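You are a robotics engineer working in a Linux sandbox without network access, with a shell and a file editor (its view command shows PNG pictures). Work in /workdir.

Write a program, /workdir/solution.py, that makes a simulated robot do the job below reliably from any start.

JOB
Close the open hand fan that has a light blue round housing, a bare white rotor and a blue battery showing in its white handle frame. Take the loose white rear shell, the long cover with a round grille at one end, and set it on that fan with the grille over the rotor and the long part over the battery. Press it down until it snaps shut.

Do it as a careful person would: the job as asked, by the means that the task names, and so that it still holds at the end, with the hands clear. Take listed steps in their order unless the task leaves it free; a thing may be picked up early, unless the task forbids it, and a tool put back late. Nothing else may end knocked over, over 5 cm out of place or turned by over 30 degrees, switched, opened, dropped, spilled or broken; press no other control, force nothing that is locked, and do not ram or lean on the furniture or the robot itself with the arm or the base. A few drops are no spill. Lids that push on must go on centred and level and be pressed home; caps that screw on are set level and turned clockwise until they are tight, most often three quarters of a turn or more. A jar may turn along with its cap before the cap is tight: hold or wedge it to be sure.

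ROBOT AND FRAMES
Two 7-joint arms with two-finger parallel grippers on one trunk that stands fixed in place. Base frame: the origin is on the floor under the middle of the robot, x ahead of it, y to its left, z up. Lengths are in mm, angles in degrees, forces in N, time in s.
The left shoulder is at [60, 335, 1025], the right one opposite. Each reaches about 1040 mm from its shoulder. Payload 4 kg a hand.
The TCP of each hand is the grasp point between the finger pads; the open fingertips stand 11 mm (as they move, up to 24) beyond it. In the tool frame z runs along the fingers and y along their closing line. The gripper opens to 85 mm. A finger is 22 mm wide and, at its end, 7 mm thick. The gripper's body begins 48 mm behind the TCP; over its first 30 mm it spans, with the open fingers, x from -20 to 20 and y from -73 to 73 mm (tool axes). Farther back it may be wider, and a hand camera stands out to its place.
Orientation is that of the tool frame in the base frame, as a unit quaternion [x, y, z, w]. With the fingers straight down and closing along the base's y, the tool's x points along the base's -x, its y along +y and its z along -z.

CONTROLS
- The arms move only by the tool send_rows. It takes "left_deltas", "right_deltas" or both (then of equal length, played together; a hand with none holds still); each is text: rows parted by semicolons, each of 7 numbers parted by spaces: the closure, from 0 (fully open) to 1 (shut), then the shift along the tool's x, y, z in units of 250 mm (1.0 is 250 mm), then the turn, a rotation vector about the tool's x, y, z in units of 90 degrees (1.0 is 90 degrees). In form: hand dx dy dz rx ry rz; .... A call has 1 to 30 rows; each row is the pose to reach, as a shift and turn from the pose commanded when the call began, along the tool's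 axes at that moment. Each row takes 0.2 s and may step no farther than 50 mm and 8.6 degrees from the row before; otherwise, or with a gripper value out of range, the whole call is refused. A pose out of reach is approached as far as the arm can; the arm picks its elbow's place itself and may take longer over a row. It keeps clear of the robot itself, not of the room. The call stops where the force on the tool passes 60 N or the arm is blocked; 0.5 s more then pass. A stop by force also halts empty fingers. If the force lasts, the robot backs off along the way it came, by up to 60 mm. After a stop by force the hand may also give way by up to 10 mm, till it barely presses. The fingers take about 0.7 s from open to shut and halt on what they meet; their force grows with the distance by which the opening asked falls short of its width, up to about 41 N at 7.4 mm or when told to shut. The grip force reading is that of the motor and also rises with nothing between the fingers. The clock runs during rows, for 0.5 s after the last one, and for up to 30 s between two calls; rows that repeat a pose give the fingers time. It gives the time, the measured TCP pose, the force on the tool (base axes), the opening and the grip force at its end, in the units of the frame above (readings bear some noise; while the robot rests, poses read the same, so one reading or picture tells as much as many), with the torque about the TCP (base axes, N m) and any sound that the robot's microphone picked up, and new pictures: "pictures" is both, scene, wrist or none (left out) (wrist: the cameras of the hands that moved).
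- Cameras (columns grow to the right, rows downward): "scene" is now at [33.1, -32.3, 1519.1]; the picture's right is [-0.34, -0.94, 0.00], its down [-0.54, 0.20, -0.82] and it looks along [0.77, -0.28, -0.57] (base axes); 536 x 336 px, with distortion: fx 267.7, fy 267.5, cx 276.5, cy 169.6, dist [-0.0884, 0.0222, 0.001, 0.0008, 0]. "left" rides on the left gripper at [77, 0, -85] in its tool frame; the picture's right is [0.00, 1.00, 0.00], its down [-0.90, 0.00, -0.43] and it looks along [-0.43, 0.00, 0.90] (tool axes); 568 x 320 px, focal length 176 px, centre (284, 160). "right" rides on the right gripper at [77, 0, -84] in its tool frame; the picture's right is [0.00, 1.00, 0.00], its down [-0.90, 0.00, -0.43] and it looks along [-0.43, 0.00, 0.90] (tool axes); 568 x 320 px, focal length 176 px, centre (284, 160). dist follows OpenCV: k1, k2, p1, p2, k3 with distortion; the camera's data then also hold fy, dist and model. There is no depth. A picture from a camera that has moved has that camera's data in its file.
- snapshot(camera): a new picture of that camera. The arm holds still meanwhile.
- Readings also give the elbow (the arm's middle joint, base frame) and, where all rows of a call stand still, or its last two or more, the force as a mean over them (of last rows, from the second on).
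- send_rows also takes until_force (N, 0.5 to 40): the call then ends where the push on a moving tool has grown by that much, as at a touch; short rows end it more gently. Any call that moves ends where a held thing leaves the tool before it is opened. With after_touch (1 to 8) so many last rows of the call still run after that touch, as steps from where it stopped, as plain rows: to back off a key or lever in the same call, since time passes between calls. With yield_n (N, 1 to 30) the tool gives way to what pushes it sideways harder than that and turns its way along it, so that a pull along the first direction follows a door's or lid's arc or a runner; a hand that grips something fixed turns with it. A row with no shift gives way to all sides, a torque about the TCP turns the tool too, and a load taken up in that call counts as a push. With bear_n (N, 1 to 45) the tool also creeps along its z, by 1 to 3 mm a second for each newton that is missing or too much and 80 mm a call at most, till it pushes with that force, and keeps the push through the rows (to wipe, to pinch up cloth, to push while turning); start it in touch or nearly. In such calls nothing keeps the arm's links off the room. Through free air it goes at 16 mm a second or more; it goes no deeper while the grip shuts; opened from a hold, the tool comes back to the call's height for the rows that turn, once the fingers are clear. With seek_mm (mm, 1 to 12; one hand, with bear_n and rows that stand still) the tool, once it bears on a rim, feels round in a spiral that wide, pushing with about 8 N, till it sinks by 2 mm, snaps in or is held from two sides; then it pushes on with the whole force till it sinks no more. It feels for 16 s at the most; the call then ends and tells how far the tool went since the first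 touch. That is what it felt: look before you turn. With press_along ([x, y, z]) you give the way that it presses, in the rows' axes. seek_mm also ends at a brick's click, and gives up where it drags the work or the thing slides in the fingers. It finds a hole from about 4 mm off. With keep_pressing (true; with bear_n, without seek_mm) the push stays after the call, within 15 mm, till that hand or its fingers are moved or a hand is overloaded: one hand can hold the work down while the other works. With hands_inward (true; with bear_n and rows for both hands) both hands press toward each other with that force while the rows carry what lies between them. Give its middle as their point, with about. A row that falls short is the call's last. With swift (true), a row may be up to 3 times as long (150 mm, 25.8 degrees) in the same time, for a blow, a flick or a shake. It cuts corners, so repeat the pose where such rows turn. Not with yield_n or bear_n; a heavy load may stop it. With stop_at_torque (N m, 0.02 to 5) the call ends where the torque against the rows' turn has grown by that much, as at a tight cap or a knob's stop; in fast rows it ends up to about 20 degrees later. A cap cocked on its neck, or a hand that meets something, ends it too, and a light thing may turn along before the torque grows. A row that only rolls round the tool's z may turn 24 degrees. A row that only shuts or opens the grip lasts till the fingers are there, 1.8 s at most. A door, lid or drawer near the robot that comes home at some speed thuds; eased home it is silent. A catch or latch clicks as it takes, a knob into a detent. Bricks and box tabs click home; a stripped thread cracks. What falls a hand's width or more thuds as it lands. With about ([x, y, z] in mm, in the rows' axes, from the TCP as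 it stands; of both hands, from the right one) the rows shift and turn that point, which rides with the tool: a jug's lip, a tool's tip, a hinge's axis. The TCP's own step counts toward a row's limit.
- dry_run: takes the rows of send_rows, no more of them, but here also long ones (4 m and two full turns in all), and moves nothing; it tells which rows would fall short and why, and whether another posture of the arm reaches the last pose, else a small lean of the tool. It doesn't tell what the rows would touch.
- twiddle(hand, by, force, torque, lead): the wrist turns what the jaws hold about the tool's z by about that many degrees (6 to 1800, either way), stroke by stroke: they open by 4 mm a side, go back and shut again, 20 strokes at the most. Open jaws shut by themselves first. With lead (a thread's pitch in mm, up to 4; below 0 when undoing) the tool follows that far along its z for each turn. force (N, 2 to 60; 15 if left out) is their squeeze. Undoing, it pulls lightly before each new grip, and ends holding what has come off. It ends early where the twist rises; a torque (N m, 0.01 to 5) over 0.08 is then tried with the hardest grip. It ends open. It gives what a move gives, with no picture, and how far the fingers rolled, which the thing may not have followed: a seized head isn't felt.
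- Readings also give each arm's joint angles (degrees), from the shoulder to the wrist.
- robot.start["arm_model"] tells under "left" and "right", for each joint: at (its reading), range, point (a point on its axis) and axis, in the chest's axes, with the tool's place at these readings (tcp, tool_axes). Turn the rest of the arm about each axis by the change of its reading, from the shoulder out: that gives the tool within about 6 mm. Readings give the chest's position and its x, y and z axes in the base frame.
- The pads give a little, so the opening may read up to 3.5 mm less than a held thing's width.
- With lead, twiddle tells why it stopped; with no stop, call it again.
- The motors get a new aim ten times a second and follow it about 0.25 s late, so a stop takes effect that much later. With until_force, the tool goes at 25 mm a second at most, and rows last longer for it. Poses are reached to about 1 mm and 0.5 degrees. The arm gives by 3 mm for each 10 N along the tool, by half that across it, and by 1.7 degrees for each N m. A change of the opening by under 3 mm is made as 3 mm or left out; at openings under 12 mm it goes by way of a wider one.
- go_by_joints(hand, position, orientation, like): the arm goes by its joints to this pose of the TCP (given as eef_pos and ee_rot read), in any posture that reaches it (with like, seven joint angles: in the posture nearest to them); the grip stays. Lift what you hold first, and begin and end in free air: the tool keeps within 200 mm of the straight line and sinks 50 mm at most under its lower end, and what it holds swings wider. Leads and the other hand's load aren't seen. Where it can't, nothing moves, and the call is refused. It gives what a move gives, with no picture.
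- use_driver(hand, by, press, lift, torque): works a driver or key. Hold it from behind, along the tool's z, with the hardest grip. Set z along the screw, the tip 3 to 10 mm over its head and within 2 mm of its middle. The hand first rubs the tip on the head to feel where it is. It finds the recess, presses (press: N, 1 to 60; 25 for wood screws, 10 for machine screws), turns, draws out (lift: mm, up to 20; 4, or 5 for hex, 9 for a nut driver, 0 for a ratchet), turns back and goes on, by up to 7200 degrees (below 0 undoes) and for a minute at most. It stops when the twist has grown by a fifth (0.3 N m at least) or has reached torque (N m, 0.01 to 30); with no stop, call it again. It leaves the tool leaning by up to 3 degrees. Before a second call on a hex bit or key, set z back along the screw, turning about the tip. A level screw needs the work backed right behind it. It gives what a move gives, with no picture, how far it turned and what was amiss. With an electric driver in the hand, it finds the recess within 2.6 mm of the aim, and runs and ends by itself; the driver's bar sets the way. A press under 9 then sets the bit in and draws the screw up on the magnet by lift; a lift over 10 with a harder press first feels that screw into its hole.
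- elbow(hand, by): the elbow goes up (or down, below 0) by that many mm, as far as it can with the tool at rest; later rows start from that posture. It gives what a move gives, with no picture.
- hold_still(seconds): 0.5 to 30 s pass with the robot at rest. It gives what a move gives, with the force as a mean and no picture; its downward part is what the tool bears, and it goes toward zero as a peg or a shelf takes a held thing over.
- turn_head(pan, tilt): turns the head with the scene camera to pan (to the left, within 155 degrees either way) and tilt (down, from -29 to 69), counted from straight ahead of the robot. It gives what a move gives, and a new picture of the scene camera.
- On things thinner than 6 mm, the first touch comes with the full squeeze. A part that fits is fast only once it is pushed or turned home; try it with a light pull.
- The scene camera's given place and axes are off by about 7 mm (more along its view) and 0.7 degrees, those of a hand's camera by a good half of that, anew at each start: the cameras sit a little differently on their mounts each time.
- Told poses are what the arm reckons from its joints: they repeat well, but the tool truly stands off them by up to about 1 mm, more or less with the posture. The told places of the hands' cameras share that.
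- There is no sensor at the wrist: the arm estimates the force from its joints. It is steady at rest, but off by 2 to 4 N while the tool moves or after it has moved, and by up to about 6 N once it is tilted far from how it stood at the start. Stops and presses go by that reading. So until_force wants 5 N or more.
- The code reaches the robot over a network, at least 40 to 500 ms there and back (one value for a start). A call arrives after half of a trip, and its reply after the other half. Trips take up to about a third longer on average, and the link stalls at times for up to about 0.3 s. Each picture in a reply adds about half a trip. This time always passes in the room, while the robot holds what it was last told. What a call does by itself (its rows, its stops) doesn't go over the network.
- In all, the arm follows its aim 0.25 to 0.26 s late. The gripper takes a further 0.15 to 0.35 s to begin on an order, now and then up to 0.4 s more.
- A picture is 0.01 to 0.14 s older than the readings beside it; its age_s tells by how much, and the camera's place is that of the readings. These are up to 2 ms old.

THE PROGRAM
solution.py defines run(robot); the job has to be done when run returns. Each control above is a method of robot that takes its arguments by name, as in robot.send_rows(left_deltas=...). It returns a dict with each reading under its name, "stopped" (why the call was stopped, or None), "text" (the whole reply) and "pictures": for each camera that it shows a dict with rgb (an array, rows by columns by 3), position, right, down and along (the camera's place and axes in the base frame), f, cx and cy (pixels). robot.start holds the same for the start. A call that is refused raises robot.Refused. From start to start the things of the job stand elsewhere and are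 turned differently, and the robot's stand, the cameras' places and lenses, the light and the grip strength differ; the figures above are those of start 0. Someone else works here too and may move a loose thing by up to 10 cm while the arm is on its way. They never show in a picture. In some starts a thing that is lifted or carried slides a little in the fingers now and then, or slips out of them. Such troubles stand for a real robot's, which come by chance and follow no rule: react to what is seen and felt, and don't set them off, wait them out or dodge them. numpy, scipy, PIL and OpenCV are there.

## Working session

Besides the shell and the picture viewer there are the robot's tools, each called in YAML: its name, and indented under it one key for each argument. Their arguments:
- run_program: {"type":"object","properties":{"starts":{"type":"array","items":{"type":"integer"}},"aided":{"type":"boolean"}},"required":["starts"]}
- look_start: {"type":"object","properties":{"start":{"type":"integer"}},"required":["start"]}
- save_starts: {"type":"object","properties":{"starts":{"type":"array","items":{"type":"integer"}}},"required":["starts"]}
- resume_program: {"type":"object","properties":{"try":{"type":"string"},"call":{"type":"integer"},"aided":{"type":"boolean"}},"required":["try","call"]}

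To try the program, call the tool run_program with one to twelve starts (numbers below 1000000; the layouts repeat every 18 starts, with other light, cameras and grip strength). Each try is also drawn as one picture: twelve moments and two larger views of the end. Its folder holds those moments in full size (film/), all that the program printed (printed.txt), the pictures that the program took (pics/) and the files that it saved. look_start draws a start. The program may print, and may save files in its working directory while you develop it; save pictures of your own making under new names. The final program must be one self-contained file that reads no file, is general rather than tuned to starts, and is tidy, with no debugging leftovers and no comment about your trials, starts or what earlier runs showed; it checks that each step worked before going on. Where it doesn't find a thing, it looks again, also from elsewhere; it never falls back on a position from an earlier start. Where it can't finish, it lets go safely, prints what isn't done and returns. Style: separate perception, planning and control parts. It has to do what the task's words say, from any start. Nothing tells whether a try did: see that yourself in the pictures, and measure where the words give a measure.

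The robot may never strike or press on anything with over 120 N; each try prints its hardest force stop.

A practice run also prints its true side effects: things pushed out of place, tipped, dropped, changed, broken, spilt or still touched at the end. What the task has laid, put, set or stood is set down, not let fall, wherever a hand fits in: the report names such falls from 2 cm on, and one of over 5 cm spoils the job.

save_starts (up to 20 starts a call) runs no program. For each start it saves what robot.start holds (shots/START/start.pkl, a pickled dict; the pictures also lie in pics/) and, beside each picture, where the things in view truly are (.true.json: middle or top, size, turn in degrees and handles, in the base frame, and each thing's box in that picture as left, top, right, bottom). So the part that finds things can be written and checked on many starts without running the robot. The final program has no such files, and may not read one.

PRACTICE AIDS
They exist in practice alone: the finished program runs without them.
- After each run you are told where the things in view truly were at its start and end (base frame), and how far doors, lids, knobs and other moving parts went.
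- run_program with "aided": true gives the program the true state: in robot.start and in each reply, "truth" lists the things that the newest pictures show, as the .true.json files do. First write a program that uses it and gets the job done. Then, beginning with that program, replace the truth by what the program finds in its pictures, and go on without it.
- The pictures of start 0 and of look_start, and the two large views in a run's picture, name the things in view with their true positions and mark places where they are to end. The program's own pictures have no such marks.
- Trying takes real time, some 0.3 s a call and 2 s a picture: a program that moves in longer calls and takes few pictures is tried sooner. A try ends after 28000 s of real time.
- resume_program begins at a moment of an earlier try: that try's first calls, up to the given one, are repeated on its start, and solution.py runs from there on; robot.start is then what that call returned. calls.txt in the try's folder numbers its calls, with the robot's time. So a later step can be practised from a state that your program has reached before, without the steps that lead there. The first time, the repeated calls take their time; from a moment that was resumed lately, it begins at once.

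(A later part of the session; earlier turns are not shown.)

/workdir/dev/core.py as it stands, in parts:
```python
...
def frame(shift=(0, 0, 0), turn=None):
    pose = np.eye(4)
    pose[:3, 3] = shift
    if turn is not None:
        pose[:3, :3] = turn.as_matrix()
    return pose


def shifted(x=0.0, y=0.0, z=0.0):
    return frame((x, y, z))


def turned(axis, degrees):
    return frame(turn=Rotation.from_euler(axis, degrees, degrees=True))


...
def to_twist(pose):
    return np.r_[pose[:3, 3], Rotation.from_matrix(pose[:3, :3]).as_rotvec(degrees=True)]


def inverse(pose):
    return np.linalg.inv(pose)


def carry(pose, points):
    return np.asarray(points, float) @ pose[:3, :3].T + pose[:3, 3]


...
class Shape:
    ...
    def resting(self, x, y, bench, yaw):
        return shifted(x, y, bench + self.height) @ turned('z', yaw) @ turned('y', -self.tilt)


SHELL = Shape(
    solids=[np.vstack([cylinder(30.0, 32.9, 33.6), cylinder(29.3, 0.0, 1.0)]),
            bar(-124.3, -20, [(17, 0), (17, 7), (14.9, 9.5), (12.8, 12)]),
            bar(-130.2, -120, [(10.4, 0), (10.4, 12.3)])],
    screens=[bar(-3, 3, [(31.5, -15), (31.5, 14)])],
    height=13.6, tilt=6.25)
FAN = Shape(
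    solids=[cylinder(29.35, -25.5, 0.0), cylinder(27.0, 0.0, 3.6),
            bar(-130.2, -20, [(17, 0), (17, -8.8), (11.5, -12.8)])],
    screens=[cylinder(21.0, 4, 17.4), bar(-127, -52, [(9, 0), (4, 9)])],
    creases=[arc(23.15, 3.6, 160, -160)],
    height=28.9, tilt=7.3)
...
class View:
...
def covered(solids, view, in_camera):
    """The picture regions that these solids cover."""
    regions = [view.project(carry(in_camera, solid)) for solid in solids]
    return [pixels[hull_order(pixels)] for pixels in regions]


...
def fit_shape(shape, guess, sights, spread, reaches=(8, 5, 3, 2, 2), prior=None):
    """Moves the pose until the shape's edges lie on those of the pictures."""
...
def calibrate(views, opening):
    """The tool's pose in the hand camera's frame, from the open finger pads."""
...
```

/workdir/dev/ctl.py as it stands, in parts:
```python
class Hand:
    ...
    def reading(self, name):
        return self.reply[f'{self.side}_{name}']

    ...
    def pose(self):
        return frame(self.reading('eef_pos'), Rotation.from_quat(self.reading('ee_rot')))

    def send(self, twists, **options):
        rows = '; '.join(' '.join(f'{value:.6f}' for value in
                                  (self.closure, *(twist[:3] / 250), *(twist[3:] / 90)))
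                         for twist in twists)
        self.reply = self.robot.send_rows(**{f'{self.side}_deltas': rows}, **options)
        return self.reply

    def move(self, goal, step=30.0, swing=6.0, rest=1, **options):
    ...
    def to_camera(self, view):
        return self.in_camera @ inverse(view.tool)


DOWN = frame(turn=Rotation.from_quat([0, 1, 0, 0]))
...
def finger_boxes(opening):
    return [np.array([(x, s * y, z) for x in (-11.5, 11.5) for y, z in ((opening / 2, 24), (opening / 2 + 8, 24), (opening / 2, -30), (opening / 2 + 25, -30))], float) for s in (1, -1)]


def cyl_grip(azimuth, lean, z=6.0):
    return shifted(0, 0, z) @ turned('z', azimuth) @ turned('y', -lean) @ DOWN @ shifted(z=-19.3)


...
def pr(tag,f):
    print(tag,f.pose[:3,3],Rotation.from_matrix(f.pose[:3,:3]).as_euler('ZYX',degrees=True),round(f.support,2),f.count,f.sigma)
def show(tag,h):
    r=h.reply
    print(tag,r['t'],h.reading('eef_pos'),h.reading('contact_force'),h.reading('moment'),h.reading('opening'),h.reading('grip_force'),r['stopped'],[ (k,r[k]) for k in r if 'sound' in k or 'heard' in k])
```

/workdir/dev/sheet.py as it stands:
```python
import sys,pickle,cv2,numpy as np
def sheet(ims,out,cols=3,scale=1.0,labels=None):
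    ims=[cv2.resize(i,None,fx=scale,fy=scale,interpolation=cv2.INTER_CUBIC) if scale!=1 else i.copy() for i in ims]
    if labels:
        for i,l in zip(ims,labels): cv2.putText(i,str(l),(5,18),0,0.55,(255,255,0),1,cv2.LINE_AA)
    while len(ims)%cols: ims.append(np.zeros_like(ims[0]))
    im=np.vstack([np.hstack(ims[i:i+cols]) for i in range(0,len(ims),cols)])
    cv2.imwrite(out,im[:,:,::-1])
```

View /workdir/dev/a.png

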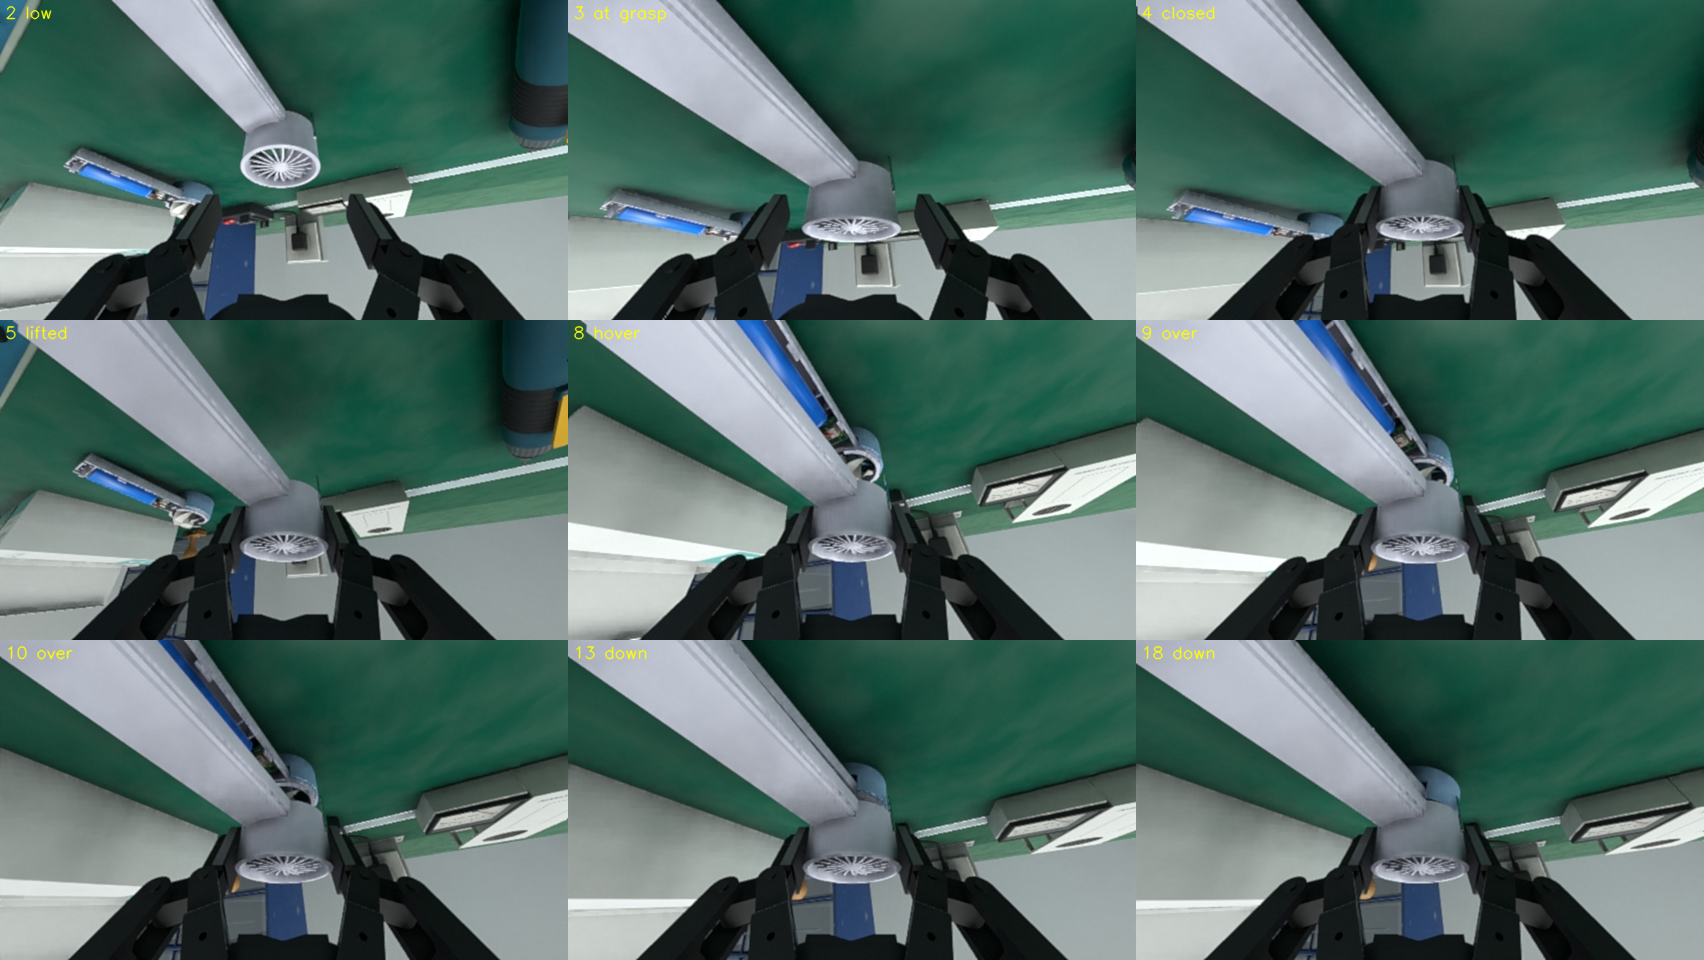

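```bash
cd /workdir/dev && cat > t2.py <<'E'
import pickle,numpy as np
from sheet import sheet
log,fan,held,inc=pickle.load(open('../runs/006_start2/log.pkl','rb'))
idx=[3,4,5,8,9,10]
g=lambda a:(255*(a/255.)**0.6).astype(np.uint8)
sheet([g(log[i][1]['rgb'][130:270,200:370]) for i in idx],'a.png',3,3.5,[f'{i} {log[i][0]}' for i in idx])
E
python t2.py; cat ../runs/006_start2/calls.txt | sed -n 1,60p | cut -c1-200
```

```text
1 2.5 s send_rows
2 2.7 s snapshot
3 6.1 s send_rows
4 6.3 s snapshot
5 8.1 s send_rows
6 8.4 s snapshot
7 11.0 s send_rows
8 11.2 s snapshot
9 13.6 s send_rows
10 13.8 s snapshot
11 16.6 s send_rows
12 16.8 s snapshot
13 19.0 s send_rows
14 19.2 s snapshot
15 20.9 s send_rows
16 21.1 s snapshot
17 22.9 s send_rows
18 23.1 s snapshot
19 24.4 s send_rows
20 25.5 s send_rows
21 26.7 s send_rows
22 27.8 s send_rows
23 28.9 s send_rows
24 30.0 s send_rows
25 31.2 s send_rows
26 32.3 s send_rows
27 33.4 s send_rows
28 34.5 s send_rows
29 35.6 s send_rows
30 36.8 s send_rows
31 37.9 s send_rows
32 39.0 s send_rows
33 40.1 s send_rows
34 41.3 s send_rows
35 42.4 s send_rows
36 43.5 s send_rows
37 44.6 s send_rows
38 45.7 s send_rows
39 46.9 s send_rows
40 48.0 s send_rows
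41 49.1 s send_rows
42 50.2 s send_rows
43 52.0 s send_rows
44 52.3 s snapshot
45 54.0 s send_rows
46 54.2 s snapshot
47 55.7 s send_rows
48 57.0 s send_rows
49 57.2 s snapshot
50 58.7 s send_rows
51 60.0 s send_rows
52 60.2 s snapshot
53 61.7 s send_rows
54 63.0 s send_rows
55 63.2 s snapshot
56 64.7 s send_rows
57 66.0 s send_rows
58 66.2 s snapshot
59 67.7 s send_rows
60 69.0 s send_rows
```

View /workdir/dev/a.png

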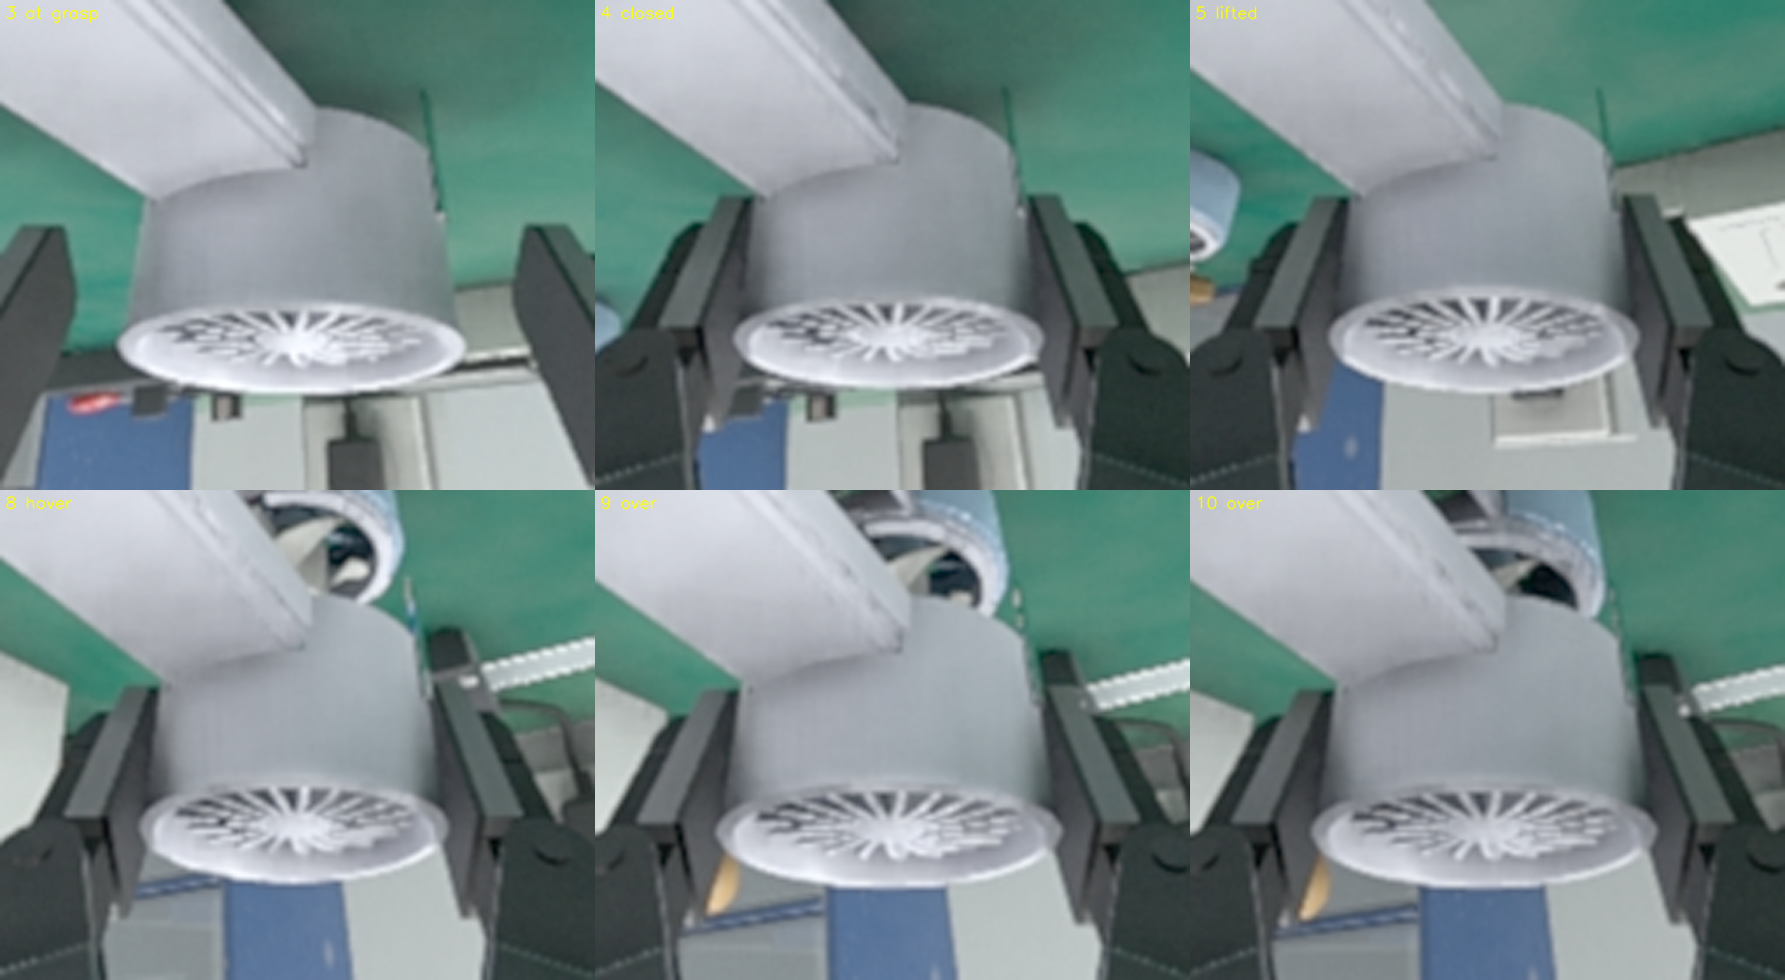

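```bash
cd /workdir && python - <<'E'
import json
for s in (2,0,3):
    d=json.load(open(f'shots/{s}/pics/000_scene.true.json'))
    print(s); 
    for t in (d if isinstance(d,list) else d.get('things',d)): print('  ',t)
E
cat > dev/exp5.py <<'E'

def cam_at(position, target, drop=0.0):
    """Tool pose, camera at position, the target drop degrees above the picture's middle (unflipped)."""
    d=np.array(target,float)-position
    az=np.degrees(np.arctan2(d[1],d[0])); fromvert=np.degrees(np.arctan2(np.hypot(d[0],d[1]),-d[2]))
    lean=fromvert-25.5+drop
    return frame(position)@turned('z',az)@turned('y',-lean)@DOWN@shifted(-77,0,85)

def run(robot):
    th={t['name']:t for t in robot.start['truth']}
    c=th['rear shell']['centre']; shell=SHELL.resting(c[0]+50.5,c[1],760,0)
    c=th['handle frame']['centre']; fan=FAN.resting(c[0]+50.5,c[1]+2,760,2)
    H=Hand(robot,'right'); O=Hand(robot,'left')
    log=[]
    def look(tag,h=H):
        r=robot.snapshot(camera=h.side); log.append((tag,h.side,r['pictures'][h.side],h.pose,h.reading('opening'))); return View(r['pictures'][h.side],h.pose)
    o0=look('ostart',O)
    O.move(frame([500,400,1050])@DOWN); o1=look('ostart',O)
    G=cyl_grip(30,30,8)
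    v0=look('start')
    H.move(shifted(z=110)@fan@G); f1=look('fan high')
    H.move(shifted(z=40)@fan@G); f2=look('fan low')
    H.move(shifted(z=110)@fan@G)
    H.move(shifted(z=110)@shell@G); v1=look('high'); show('high',H); print(H.reading('joint angles'))
    H.move(shifted(z=45)@shell@G); v2=look('low')
    f=calibrate([v0,f1,f2,v1,v2],H.reading('opening')); H.in_camera=f.pose; pr('cal',f)
    f=calibrate([o0,o1],O.reading('opening')); O.in_camera=f.pose; pr('cal',f)
    for vs in ([f1],[f2],[f1,f2]):
        f=fit_shape(FAN,fan,[(v,H.to_camera(v),covered(finger_boxes(85),v,H.in_camera)) for v in vs],(20,20,20,.3,.3,10)); pr('fan',f)
    fan=f.pose
    for vs in ([v1],[v2],[v1,v2]):
        f=fit_shape(SHELL,shell,[(v,H.to_camera(v),covered(finger_boxes(85),v,H.in_camera)) for v in vs],(20,20,20,.3,.3,10)); pr('shell',f)
    shell=f.pose
    H.move(shell@G,step=8,rest=2); show('at grasp',H); print(to_twist(inverse(shell@G)@H.pose))
    v=look('at grasp')
    f=fit_shape(SHELL,shell,[(v,H.to_camera(v),covered(finger_boxes(85),v,H.in_camera)) for v in (v1,v2,v)],(20,20,20,.3,.3,10)); pr('shell',f); shell=f.pose
    held=inverse(H.pose)@shell
    for w in (66,62,58):
        H.closure=1-w/85; H.send([np.zeros(6)]*3); show(f'closed {w}',H); look(f'closed {w}')
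    def inhand(tag,held):
        v=look(tag); f=fit_shape(SHELL,held,[(v,H.in_camera,covered(finger_boxes(58),v,H.in_camera))],(1,1,1,2,2,2)); print(tag,to_twist(inverse(held)@f.pose),round(f.support,2),f.count,f.sigma)
        return v,f.pose
    inhand('closed',held)
    H.move(shifted(z=60)@shell@G,step=12); show('lifted',H)
    inhand('lifted',held)
    H.move(fan@shifted(0,0,50)@inverse(held),step=20); inhand('hover',held); show('hover',H)
    P=cam_at(carry(fan,[-130,170,45]),carry(fan,[-45,0,5]),22)
    O.move(shifted(z=80)@P); O.move(P,step=15); show('obs',O); print(to_twist(inverse(P)@O.pose),O.reading('joint angles')); look('obs',O)
    for z in (35,25):
        H.move(fan@shifted(0,0,z)@inverse(held),step=6); print(to_twist(inverse(fan)@H.pose@held)); show('over',H)
        inhand('over',held); look('obs',O)
    pickle.dump((log,fan,held,H.in_camera,O.in_camera),open('log.pkl','wb'))
E
cat dev/core.py dev/ctl.py dev/exp5.py > solution.py
```

```text
2
   {'name': 'handle frame', 'centre': [786.0, -72.0, 781.0], 'size': [54.0, 157.0, 21.0], 'yaw': -88.0, 'tilt': 7, 'foot_top_z': [760.0, 801.0], 'box': [323, 114, 337, 151]}
   {'name': 'battery cell', 'centre': [751.0, -73.0, 777.0], 'size': [18.0, 65.0, 18.0], 'yaw': -88.0, 'tilt': 7, 'foot_top_z': [764.0, 790.0], 'box': [327, 130, 333, 146]}
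   {'name': 'packed fan box', 'centre': [810.0, -255.0, 799.0], 'size': [78.0, 205.0, 78.0], 'yaw': -90.0, 'tilt': 0, 'foot_top_z': [760.0, 838.0], 'box': [367, 100, 401, 158]}
   {'name': 'rear shell', 'centre': [733.0, 120.0, 779.0], 'size': [62.0, 160.0, 48.0], 'yaw': -90.0, 'tilt': 6, 'foot_top_z': [746.0, 811.0], 'box': [267, 114, 285, 157]}
   {'name': 'fan rotor', 'centre': [836.0, -70.0, 796.0], 'moves': 'turns', 'axis': [-0.13, 0.0, 0.99], 'pivot': [836.0, -70.0, 793.0], 'now': 0.0, 'shut_open': [0.0, 360.0], 'box': [324, 113, 335, 124]}
   {'name': 'box lid', 'centre': [810.0, -411.0, 881.0], 'moves': 'turns', 'axis': [1.0, 0.0, 0.0], 'pivot': [810.0, -404.0, 837.0], 'now': 100.0, 'shut_open': [0.0, 170.0], 'box': [428, 89, 450, 146]}
   {'name': 'open hand fan', 'centre': [838.0, -70.0, 776.0], 'size': [59.0, 59.0, 26.0], 'yaw': -88.0, 'tilt': 7, 'foot_top_z': [760.0, 793.0], 'box': [321, 115, 338, 128]}
   {'name': 'empty fan box', 'centre': [810.0, -365.0, 799.0], 'size': [78.0, 205.0, 78.0], 'yaw': -90.0, 'tilt': 0, 'foot_top_z': [760.0, 838.0], 'box': [400, 114, 435, 162]}
   {'name': 'driver lever', 'centre': [831.0, 303.0, 802.0], 'handles': [[848.0, 309.0, 805.0]], 'moves': 'turns', 'axis': [-0.32, 0.95, 0.0], 'pivot': [804.0, 294.0, 798.0], 'now': -0.0, 'shut_open': [0.0, 7.0]}
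   {'name': 'electric screwdriver', 'centre': [822.0, 300.0, 778.0], 'size': [36.0, 36.0, 203.0], 'yaw': -71.0, 'tilt': 90, 'foot_top_z': [760.0, 796.0], 'box': [226, 108, 237, 134]}
0
   {'name': 'handle frame', 'centre': [786.0, -122.0, 781.0], 'size': [54.0, 157.0, 21.0], 'yaw': -88.0, 'tilt': 7, 'foot_top_z': [760.0, 801.0], 'box': [222, 201, 243, 236]}
   {'name': 'battery cell', 'centre': [751.0, -123.0, 777.0], 'size': [18.0, 65.0, 18.0], 'yaw': -88.0, 'tilt': 7, 'foot_top_z': [764.0, 790.0], 'box': [230, 216, 239, 231]}
   {'name': 'packed fan box', 'centre': [813.0, -305.0, 799.0], 'size': [78.0, 205.0, 78.0], 'yaw': -90.0, 'tilt': 0, 'foot_top_z': [760.0, 838.0], 'box': [257, 175, 294, 225]}
   {'name': 'box lid', 'centre': [813.0, -461.0, 881.0], 'moves': 'turns', 'axis': [1.0, 0.0, 0.0], 'pivot': [813.0, -454.0, 837.0], 'now': 100.0, 'shut_open': [0.0, 170.0]}
   {'name': 'fan rotor', 'centre': [836.0, -120.0, 796.0], 'moves': 'turns', 'axis': [-0.13, 0.0, 0.99], 'pivot': [836.0, -120.0, 793.0], 'now': 0.0, 'shut_open': [0.0, 360.0], 'box': [224, 201, 234, 210]}
   {'name': 'empty fan box', 'centre': [813.0, -415.0, 799.0], 'size': [78.0, 205.0, 78.0], 'yaw': -90.0, 'tilt': 0, 'foot_top_z': [760.0, 838.0], 'box': [293, 189, 319, 218]}
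3
   {'name': 'handle frame', 'centre': [786.0, -22.0, 781.0], 'size': [54.0, 157.0, 21.0], 'yaw': -88.0, 'tilt': 7, 'foot_top_z': [760.0, 801.0], 'box': [344, 183, 358, 215]}
   {'name': 'rear shell', 'centre': [733.0, 170.0, 779.0], 'size': [62.0, 160.0, 48.0], 'yaw': -90.0, 'tilt': 6, 'foot_top_z': [746.0, 811.0], 'box': [296, 178, 316, 210]}
   {'name': 'box lid', 'centre': [746.0, -361.0, 881.0], 'moves': 'turns', 'axis': [1.0, 0.0, 0.0], 'pivot': [746.0, -354.0, 837.0], 'now': 100.0, 'shut_open': [0.0, 170.0], 'box': [442, 221, 460, 230]}
   {'name': 'driver lever', 'centre': [831.0, 353.0, 802.0], 'handles': [[848.0, 359.0, 805.0]], 'moves': 'turns', 'axis': [-0.32, 0.95, 0.0], 'pivot': [804.0, 344.0, 798.0], 'now': -0.0, 'shut_open': [0.0, 7.0]}
   {'name': 'packed fan box', 'centre': [746.0, -205.0, 799.0], 'size': [78.0, 205.0, 78.0], 'yaw': -90.0, 'tilt': 0, 'foot_top_z': [760.0, 838.0], 'box': [382, 187, 412, 243]}
   {'name': 'electric screwdriver', 'centre': [822.0, 350.0, 778.0], 'size': [36.0, 36.0, 203.0], 'yaw': -71.0, 'tilt': 90, 'foot_top_z': [760.0, 796.0], 'box': [269, 175, 277, 187]}
   {'name': 'battery cell', 'centre': [751.0, -23.0, 777.0], 'size': [18.0, 65.0, 18.0], 'yaw': -88.0, 'tilt': 7, 'foot_top_z': [764.0, 790.0], 'box': [347, 197, 353, 210]}
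   {'name': 'empty fan box', 'centre': [746.0, -315.0, 799.0], 'size': [78.0, 205.0, 78.0], 'yaw': -90.0, 'tilt': 0, 'foot_top_z': [760.0, 838.0], 'box': [409, 193, 443, 252]}
```

run_program:
  starts: [2]
  aided: true

```text
start 2: the program ran to its end; ended at 41 s after 35 calls; force stops 0; side effects: none; picture: runs/007_start2/film.png
truly, at the start (base frame, mm): handle frame middle [786.0, -72.0, 781.0], turned -88.0 degrees; battery cell middle [751.0, -73.0, 777.0], turned -88.0 degrees; packed fan box middle [810.0, -255.0, 799.0], turned -90.0 degrees; rear shell middle [733.0, 120.0, 779.0], turned -90.0 degrees; fan rotor middle [836.0, -70.0, 796.0], turned to 0.0 degrees (shut 0.0, open 360.0); box lid middle [810.0, -411.0, 881.0], turned to 100.0 degrees (shut 0.0, open 170.0); open hand fan middle [838.0, -70.0, 776.0], turned -88.0 degrees; empty fan box middle [810.0, -365.0, 799.0], turned -90.0 degrees; driver lever middle [831.0, 303.0, 802.0], turned to -0.0 degrees (shut 0.0, open 7.0); electric screwdriver middle [822.0, 300.0, 778.0], turned -71.0 degrees
truly, at the end (base frame, mm): handle frame middle [786.0, -72.0, 781.0], turned -88.0 degrees; fan rotor middle [836.0, -70.0, 796.0], turned to 0.0 degrees (shut 0.0, open 360.0); motor lead middle [802.0, -74.0, 787.0]; motor plug middle [793.0, -65.0, 784.0], turned -88.0 degrees; fan button middle [801.0, -89.0, 780.0], slid to -0.0 (shut 0.0, open 1.0); open hand fan middle [838.0, -70.0, 776.0], turned -88.0 degrees; battery cell middle [751.0, -73.0, 777.0], turned -88.0 degrees; rear shell middle [776.0, 50.0, 779.0], turned -109.0 degrees; charger switch middle [969.0, -112.0, 787.0], turned to -0.0 degrees (shut 0.0, open 20.0); packed fan box middle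 [810.0, -255.0, 799.0], turned -90.0 degrees; cell charger middle [995.0, -90.0, 780.0], turned -90.0 degrees; rubber stamp middle [970.0, -235.0, 798.0], turned -90.0 degrees; direction slide middle [772.0, 283.0, 799.0], slid to 0.0 (shut 0.0, open 6.0); cell charger plug middle [1112.0, -10.0, 830.0], turned -90.0 degrees; empty fan box middle [810.0, -365.0, 799.0], turned -90.0 degrees; third left small parts cabinet drawer middle [1075.0, -235.0, 862.0], slid to 0.0 (shut 0.0, open 125.0)
truly, parts that move: fan rotor turns from 0 (shut) to 360 (open) degrees: 0 at the start, 0 to 0 on the way, 0 at the end; box lid turns from 0 (shut) to 170 (open) degrees: 100 at the start, 100 to 100 on the way, 100 at the end; driver lever turns from 0 (shut) to 7 (open) degrees: -0 at the start, -0 to -0 on the way, -0 at the end; charger switch turns from 0 (shut) to 20 (open) degrees: -0 at the start, -0 to -0 on the way, -0 at the end; second left small parts cabinet drawer slides from 0 (shut) to 125 (open) mm: 0 at the start, 0 to 0 on the way, 0 at the end; third left small parts cabinet drawer slides from 0 (shut) to 125 (open) mm: 0 at the start, 0 to 0 on the way, 0 at the end; top left small parts cabinet drawer slides from 0 (shut) to 125 (open) mm: 0 at the start, 0 to 0 on the way, 0 at the end; bottom left small parts cabinet drawer slides from 0 (shut) to 125 (open) mm: 0 at the start, 0 to 0 on the way, 0 at the end
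high 12.6 [773.0, 115.3, 906.9] [0.9, -2.5, -0.9] [0.28, 0.03, 0.01] 85.2 0.1 None []
[22.2, 62.7, -35.7, 46.7, 50.6, 45.6, 153.6]
cal [  3.11  38.48 106.85] [-90.13  25.5    0.03] 0.97 409 [0.04 0.04 0.13 0.08 0.13 0.1  0.03]
cal [  0.04  34.33 108.3 ] [-90.17  25.44  -0.19] 0.98 156 [0.07 0.05 0.2  0.1  0.14 0.12 0.05]
fan [840.1  -64.97 777.99] [ 2.21 -7.33 -0.05] 0.66 89 [0.7  0.51 1.42 0.29 0.29 0.23 0.15]
fan [844.56 -60.71 778.85] [ 2.06 -7.4  -0.01] 0.72 143 [0.7  0.49 0.77 0.3  0.26 0.21 0.14]
fan [836.28 -70.94 790.1 ] [ 1.71 -7.82 -0.31] 0.77 281 [0.25 0.16 0.3  0.26 0.18 0.13 0.07]
shell [796.46 125.22 763.76] [ 0.13 -6.29 -0.03] 0.72 103 [1.09 0.55 1.32 0.3  0.29 0.22 0.14]
shell [784.26 119.33 774.33] [ 0.44 -5.76  0.01] 0.99 227 [0.4  0.24 0.32 0.25 0.13 0.12 0.12]
shell [783.5  118.98 774.74] [ 0.43 -5.73  0.07] 0.98 376 [0.18 0.11 0.17 0.22 0.11 0.1  0.06]
at grasp 17.5 [772.7, 114.4, 798.5] [0.3, -2.3, -0.8] [0.24, -0.1, 0.28] 85.2 0.1 None []
[-0.12  0.34  0.06 -0.02  0.02 -0.08]
shell [784.14 119.09 774.31] [-0.09 -6.62 -0.09] 0.8 534 [0.13 0.08 0.09 0.15 0.06 0.07 0.04]
closed 66 19.6 [772.7, 114.5, 798.7] [0.3, -2.2, -0.8] [0.22, -0.1, 0.28] 66.0 0.0 None []
closed 62 21.7 [772.7, 114.5, 798.7] [0.3, -2.3, -0.7] [0.23, -0.1, 0.28] 62.0 0.0 None []
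closed 58 23.7 [772.7, 114.4, 798.8] [0.2, -2.7, -0.7] [0.23, -0.11, 0.3] 59.2 1.6 None []
closed [ 0.35 -0.16  0.03  0.09 -0.19  0.01] 0.96 236 [0.87 0.29 0.21 0.46 0.08 0.11 0.12]
lifted 26.3 [773.3, 114.0, 858.1] [-0.2, -2.7, -0.3] [0.35, -0.05, 0.02] 58.8 1.3 None []
lifted [ 0.17  0.24 -0.18  0.51 -0.33 -0.02] 0.95 236 [0.84 0.26 0.18 0.39 0.08 0.11 0.12]
hover [ 0.01 -0.58 -0.1   1.21  1.98  0.83] 0.02 6 [1.   0.87 0.95 1.75 0.82 1.42 0.15]
hover 29.6 [817.5, -75.4, 862.5] [0.5, -1.1, 0.2] [0.15, -0.03, -0.05] 58.0 0.0 None []
obs 36.6 [745.6, 9.6, 874.9] [2.0, 2.2, -4.1] [-0.62, -0.37, -0.16] 85.2 0.0 None []
[-0.36  0.69 -0.06 -0.04  0.15  0.22] [-22.4, 81.0, -56.7, 83.7, 92.5, -20.5, 165.3]
[-0.03  0.33 35.23 -0.06  0.13 -0.02]
over 38.5 [819.7, -75.5, 849.0] [0.4, -1.6, -0.1] [0.17, -0.1, 0.09] 58.0 0.1 None []
over [-0.03  0.63  0.49 -0.59 -1.18  1.48] 0.06 15 [1.   0.73 0.85 1.89 1.58 1.26 0.15]
[-0.04  0.34 24.84 -0.06  0.13 -0.02]
over 40.5 [821.1, -75.5, 838.7] [0.7, -1.6, -0.4] [0.22, -0.05, 0.16] 58.0 0.0 None []
over [-0.04 -1.12 -1.87 -0.69 -1.71 -4.86] 0.09 22 [1.   0.75 0.75 1.68 0.81 0.69 0.15]
```

```bash
cd /workdir/dev && cat > t2.py <<'E'
import pickle,numpy as np,sys
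from sheet import sheet
log=pickle.load(open(f'../runs/{sys.argv[1]}/log.pkl','rb'))[0]
print([ (i,l[0],l[1],l[4]) for i,l in enumerate(log)])
idx=eval(sys.argv[2])
sheet([log[i][2]['rgb'] for i in idx],'a.png',3,1.0,[f'{i} {log[i][0]}' for i in idx])
E
python t2.py 007_start2 "[3,4,5,6,7,11,12,13,14]"
```

```text
[(0, 'ostart', 'left', 85.2), (1, 'ostart', 'left', 85.2), (2, 'start', 'right', 85.2), (3, 'fan high', 'right', 85.2), (4, 'fan low', 'right', 85.2), (5, 'high', 'right', 85.2), (6, 'low', 'right', 85.2), (7, 'at grasp', 'right', 85.2), (8, 'closed 66', 'right', 66.0), (9, 'closed 62', 'right', 62.0), (10, 'closed 58', 'right', 59.2), (11, 'closed', 'right', 59.2), (12, 'lifted', 'right', 58.8), (13, 'hover', 'right', 58.0), (14, 'obs', 'left', 85.2), (15, 'over', 'right', 58.0), (16, 'obs', 'left', 85.2), (17, 'over', 'right', 58.0), (18, 'obs', 'left', 85.2)]
```

View /workdir/dev/a.png

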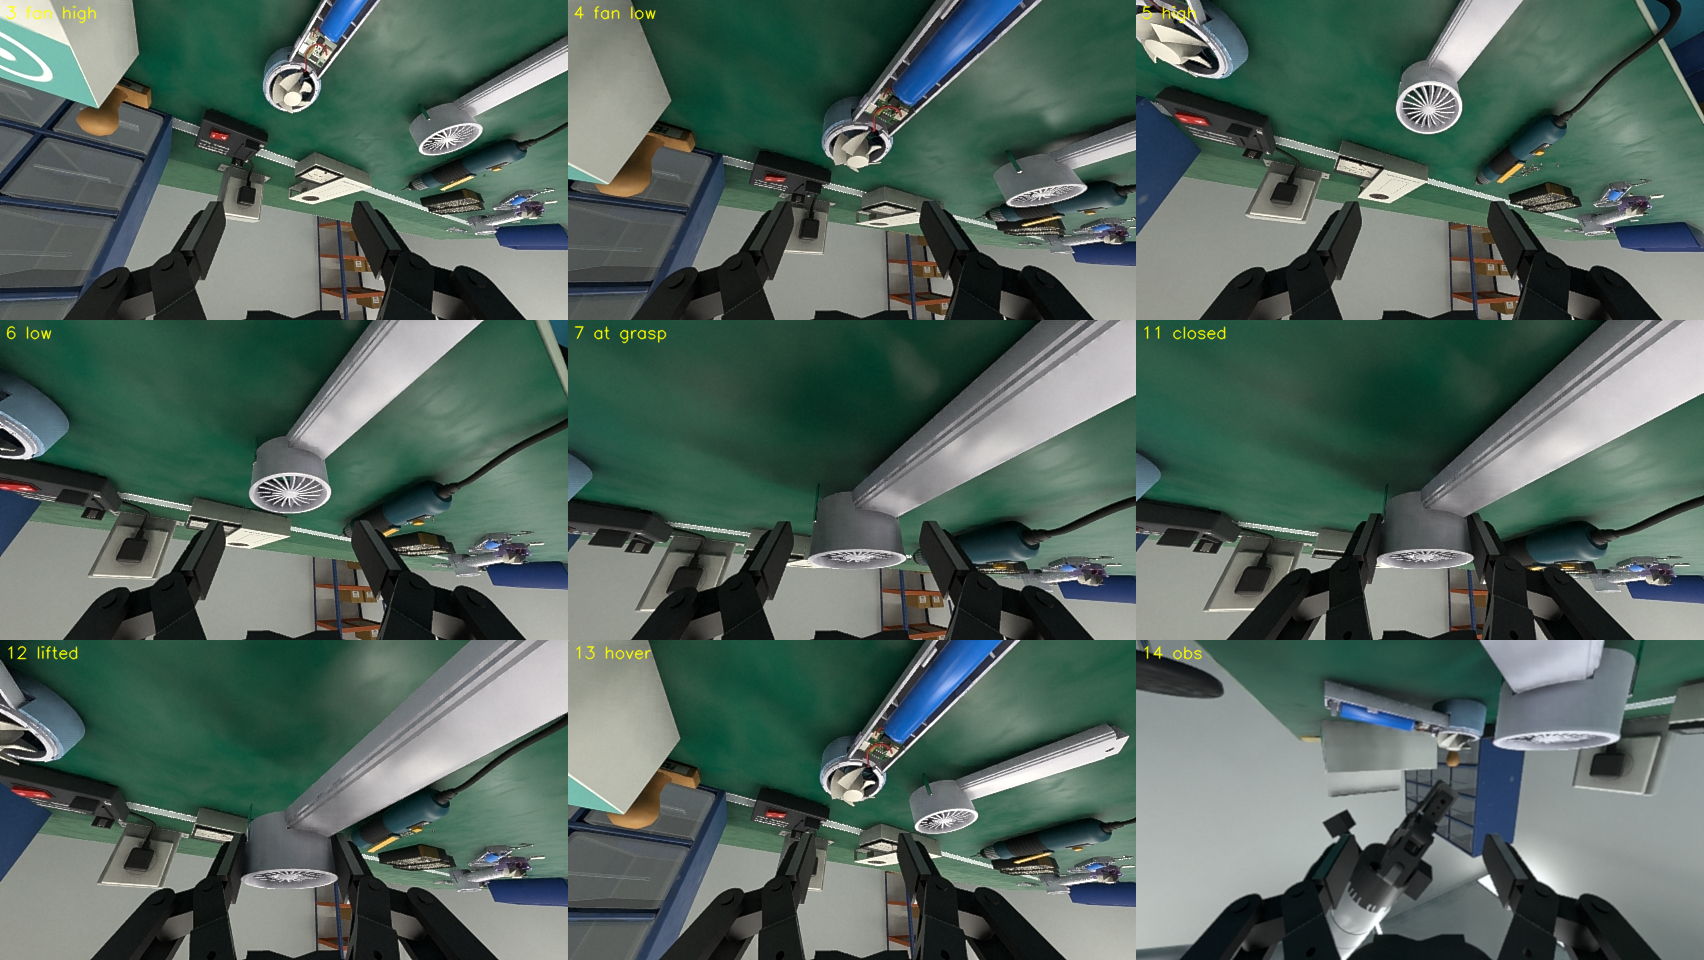

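```bash
cd /workdir && sed -i 's/for w in (66,62,58):/for w in (62,55):/' dev/exp5.py && cat dev/core.py dev/ctl.py dev/exp5.py > solution.py
```

```text
(no output)
```

run_program:
  starts: [2]
  aided: true

```text
start 2: the program ran to its end; ended at 40 s after 33 calls; force stops 0; side effects: shell is still touched; picture: runs/008_start2/film.png
truly, at the start (base frame, mm): handle frame middle [786.0, -72.0, 781.0], turned -88.0 degrees; battery cell middle [751.0, -73.0, 777.0], turned -88.0 degrees; packed fan box middle [810.0, -255.0, 799.0], turned -90.0 degrees; rear shell middle [733.0, 120.0, 779.0], turned -90.0 degrees; fan rotor middle [836.0, -70.0, 796.0], turned to 0.0 degrees (shut 0.0, open 360.0); box lid middle [810.0, -411.0, 881.0], turned to 100.0 degrees (shut 0.0, open 170.0); open hand fan middle [838.0, -70.0, 776.0], turned -88.0 degrees; empty fan box middle [810.0, -365.0, 799.0], turned -90.0 degrees; driver lever middle [831.0, 303.0, 802.0], turned to -0.0 degrees (shut 0.0, open 7.0); electric screwdriver middle [822.0, 300.0, 778.0], turned -71.0 degrees
truly, at the end (base frame, mm): handle frame middle [786.0, -72.0, 781.0], turned -88.0 degrees; rear shell middle [783.0, -71.0, 818.0], turned -88.0 degrees; fan rotor middle [836.0, -70.0, 796.0], turned to 0.0 degrees (shut 0.0, open 360.0); motor lead middle [802.0, -74.0, 787.0]; fan button middle [801.0, -89.0, 780.0], slid to -0.0 (shut 0.0, open 1.0); open hand fan middle [838.0, -70.0, 776.0], turned -88.0 degrees; battery cell middle [751.0, -73.0, 777.0], turned -88.0 degrees; charger switch middle [969.0, -112.0, 787.0], turned to -0.0 degrees (shut 0.0, open 20.0); packed fan box middle [810.0, -255.0, 799.0], turned -90.0 degrees; cell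 charger middle [995.0, -90.0, 780.0], turned -90.0 degrees; rubber stamp middle [970.0, -235.0, 798.0], turned -90.0 degrees; cell charger cord middle [1066.0, -50.0, 769.0]; direction slide middle [772.0, 283.0, 799.0], slid to 0.0 (shut 0.0, open 6.0); cell charger plug middle [1112.0, -10.0, 830.0], turned -90.0 degrees; empty fan box middle [810.0, -365.0, 799.0], turned -90.0 degrees; third left small parts cabinet drawer middle [1075.0, -235.0, 862.0], slid to 0.0 (shut 0.0, open 125.0)
truly, parts that move: fan rotor turns from 0 (shut) to 360 (open) degrees: 0 at the start, 0 to 0 on the way, 0 at the end; box lid turns from 0 (shut) to 170 (open) degrees: 100 at the start, 100 to 100 on the way, 100 at the end; driver lever turns from 0 (shut) to 7 (open) degrees: -0 at the start, -0 to -0 on the way, -0 at the end; charger switch turns from 0 (shut) to 20 (open) degrees: -0 at the start, -0 to -0 on the way, -0 at the end; second left small parts cabinet drawer slides from 0 (shut) to 125 (open) mm: 0 at the start, 0 to 0 on the way, 0 at the end; third left small parts cabinet drawer slides from 0 (shut) to 125 (open) mm: 0 at the start, 0 to 0 on the way, 0 at the end; top left small parts cabinet drawer slides from 0 (shut) to 125 (open) mm: 0 at the start, 0 to 0 on the way, 0 at the end; bottom left small parts cabinet drawer slides from 0 (shut) to 125 (open) mm: 0 at the start, 0 to 0 on the way, 0 at the end
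high 12.6 [773.0, 115.7, 906.2] [0.5, -2.3, -0.9] [0.28, -0.01, -0.01] 85.2 0.0 None []
[22.4, 63.1, -36.1, 45.8, 50.3, 46.5, 154.4]
cal [  3.11  38.47 106.87] [-90.13  25.5    0.02] 0.97 408 [0.04 0.04 0.13 0.08 0.13 0.1  0.03]
cal [  0.04  34.32 108.31] [-90.17  25.44  -0.19] 0.98 156 [0.07 0.05 0.2  0.1  0.14 0.12 0.05]
fan [847.62 -64.88 779.29] [ 2.35 -7.27 -0.04] 0.65 89 [0.92 0.54 1.44 0.29 0.29 0.22 0.15]
fan [844.47 -60.55 778.57] [ 2.16 -7.34  0.01] 0.72 144 [0.71 0.5  0.78 0.3  0.26 0.21 0.14]
fan [836.14 -71.02 790.06] [ 1.69 -7.89 -0.31] 0.79 287 [0.25 0.15 0.3  0.26 0.18 0.13 0.06]
shell [784.3  119.3  773.73] [ 0.09 -6.28 -0.01] 0.98 148 [0.45 0.3  0.68 0.27 0.27 0.17 0.12]
shell [784.29 119.4  773.96] [ 0.37 -5.76  0.01] 0.99 228 [0.39 0.23 0.32 0.25 0.13 0.12 0.12]
shell [783.63 119.06 774.4 ] [ 0.4  -5.7   0.02] 0.99 377 [0.17 0.11 0.17 0.22 0.11 0.1  0.06]
at grasp 17.4 [773.1, 114.2, 798.4] [1.4, -2.0, -0.5] [0.16, -0.01, 0.24] 85.2 0.1 None []
[-0.3  -0.07 -0.08  0.16 -0.22  0.07]
shell [783.92 119.   774.29] [-0.08 -6.52 -0.36] 0.85 571 [0.13 0.08 0.09 0.15 0.06 0.07 0.04]
closed 62 19.5 [773.2, 114.2, 798.5] [1.4, -2.1, -0.6] [0.17, -0.02, 0.24] 62.4 0.1 None []
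closed 55 21.8 [773.1, 114.2, 799.2] [0.8, -2.3, -0.1] [0.15, -0.02, 0.2] 57.2 6.6 None []
closed [ 0.52 -0.28 -0.43 -0.72 -0.4   0.28] 0.93 234 [0.93 0.3  0.21 0.52 0.1  0.13 0.12]
lifted 24.4 [772.9, 113.7, 857.4] [0.2, -1.3, 0.3] [0.29, -0.01, 0.0] 57.2 7.0 None []
lifted [ 0.38  0.21 -0.73  0.24 -0.58  0.09] 0.93 232 [0.91 0.28 0.2  0.44 0.09 0.12 0.12]
hover [ 0.47  0.07 -0.72  0.2  -0.55  0.04] 0.76 190 [0.89 0.29 0.2  0.47 0.1  0.15 0.12]
hover 27.7 [817.5, -76.0, 863.1] [-0.5, 0.2, -0.9] [0.13, -0.04, -0.23] 57.2 6.8 None []
obs 34.8 [745.7, 9.3, 874.9] [2.1, 2.3, -3.4] [-0.44, -0.34, -0.24] 85.2 0.1 None []
[-0.58  0.76  0.28 -0.33 -0.07  0.06] [-22.6, 81.4, -57.3, 83.9, 91.4, -20.2, 166.8]
[-0.38  0.32 35.34 -0.27  0.09 -0.02]
over 36.6 [819.7, -75.7, 848.9] [0.0, -0.9, -0.7] [0.15, -0.24, 0.12] 59.2 11.3 None []
over [ 0.06 -0.47 -0.35  1.03 -0.6  -1.16] 0.57 143 [0.94 0.28 0.21 0.4  0.22 0.46 0.14]
[ 1.46 -0.35 26.23  0.08  0.07  0.03]
over 39.4 [822.8, -76.5, 840.1] [1.5, -1.7, 0.3] [0.16, 0.01, 0.06] 59.6 12.3 None []
over [ 0.28 -0.36 -0.18  0.91 -0.3  -0.56] 0.75 188 [0.85 0.26 0.17 0.38 0.08 0.14 0.12]
```

```bash
cd /workdir && cat > dev/exp6.py <<'E'

def run(robot):
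    log0,fan,held,hc,oc=pickle.load(open('/workdir/runs/008_start2/log.pkl','rb'))
    H=Hand(robot,'right'); O=Hand(robot,'left'); H.in_camera=hc; O.in_camera=oc
    print([k for k in robot.start])
    H.closure=1-55/85
    H.reply=O.reply=robot.hold_still(seconds=0.5)
    log=[]
    def look(tag,h=H):
        r=robot.snapshot(camera=h.side); log.append((tag,h.side,r['pictures'][h.side],h.pose,h.reading('opening'))); return View(r['pictures'][h.side],h.pose)
    H.closure=1.0
    H.move(fan@shifted(0,0,20)@inverse(held),step=6)
    for k in range(16):
        H.send([np.r_[inverse(H.pose)[:3,:3]@-fan[:3,2]*2,0,0,0]]*3); print(k,to_twist(inverse(fan)@H.pose@held)); show('press',H); 
        look('down'); look('obs',O)
        if 'click' in H.reply['text'] or k==0: print(H.reply['text'])
        if H.reading('contact_force')[2]>30: break
    pickle.dump((log,fan,held,H.in_camera,O.in_camera),open('log.pkl','wb'))
E
cat dev/core.py dev/ctl.py dev/exp6.py > solution.py; tail -3 runs/008_start2/calls.txt
```

```text
31 39.4 s send_rows
32 39.6 s snapshot
33 40.0 s snapshot
```

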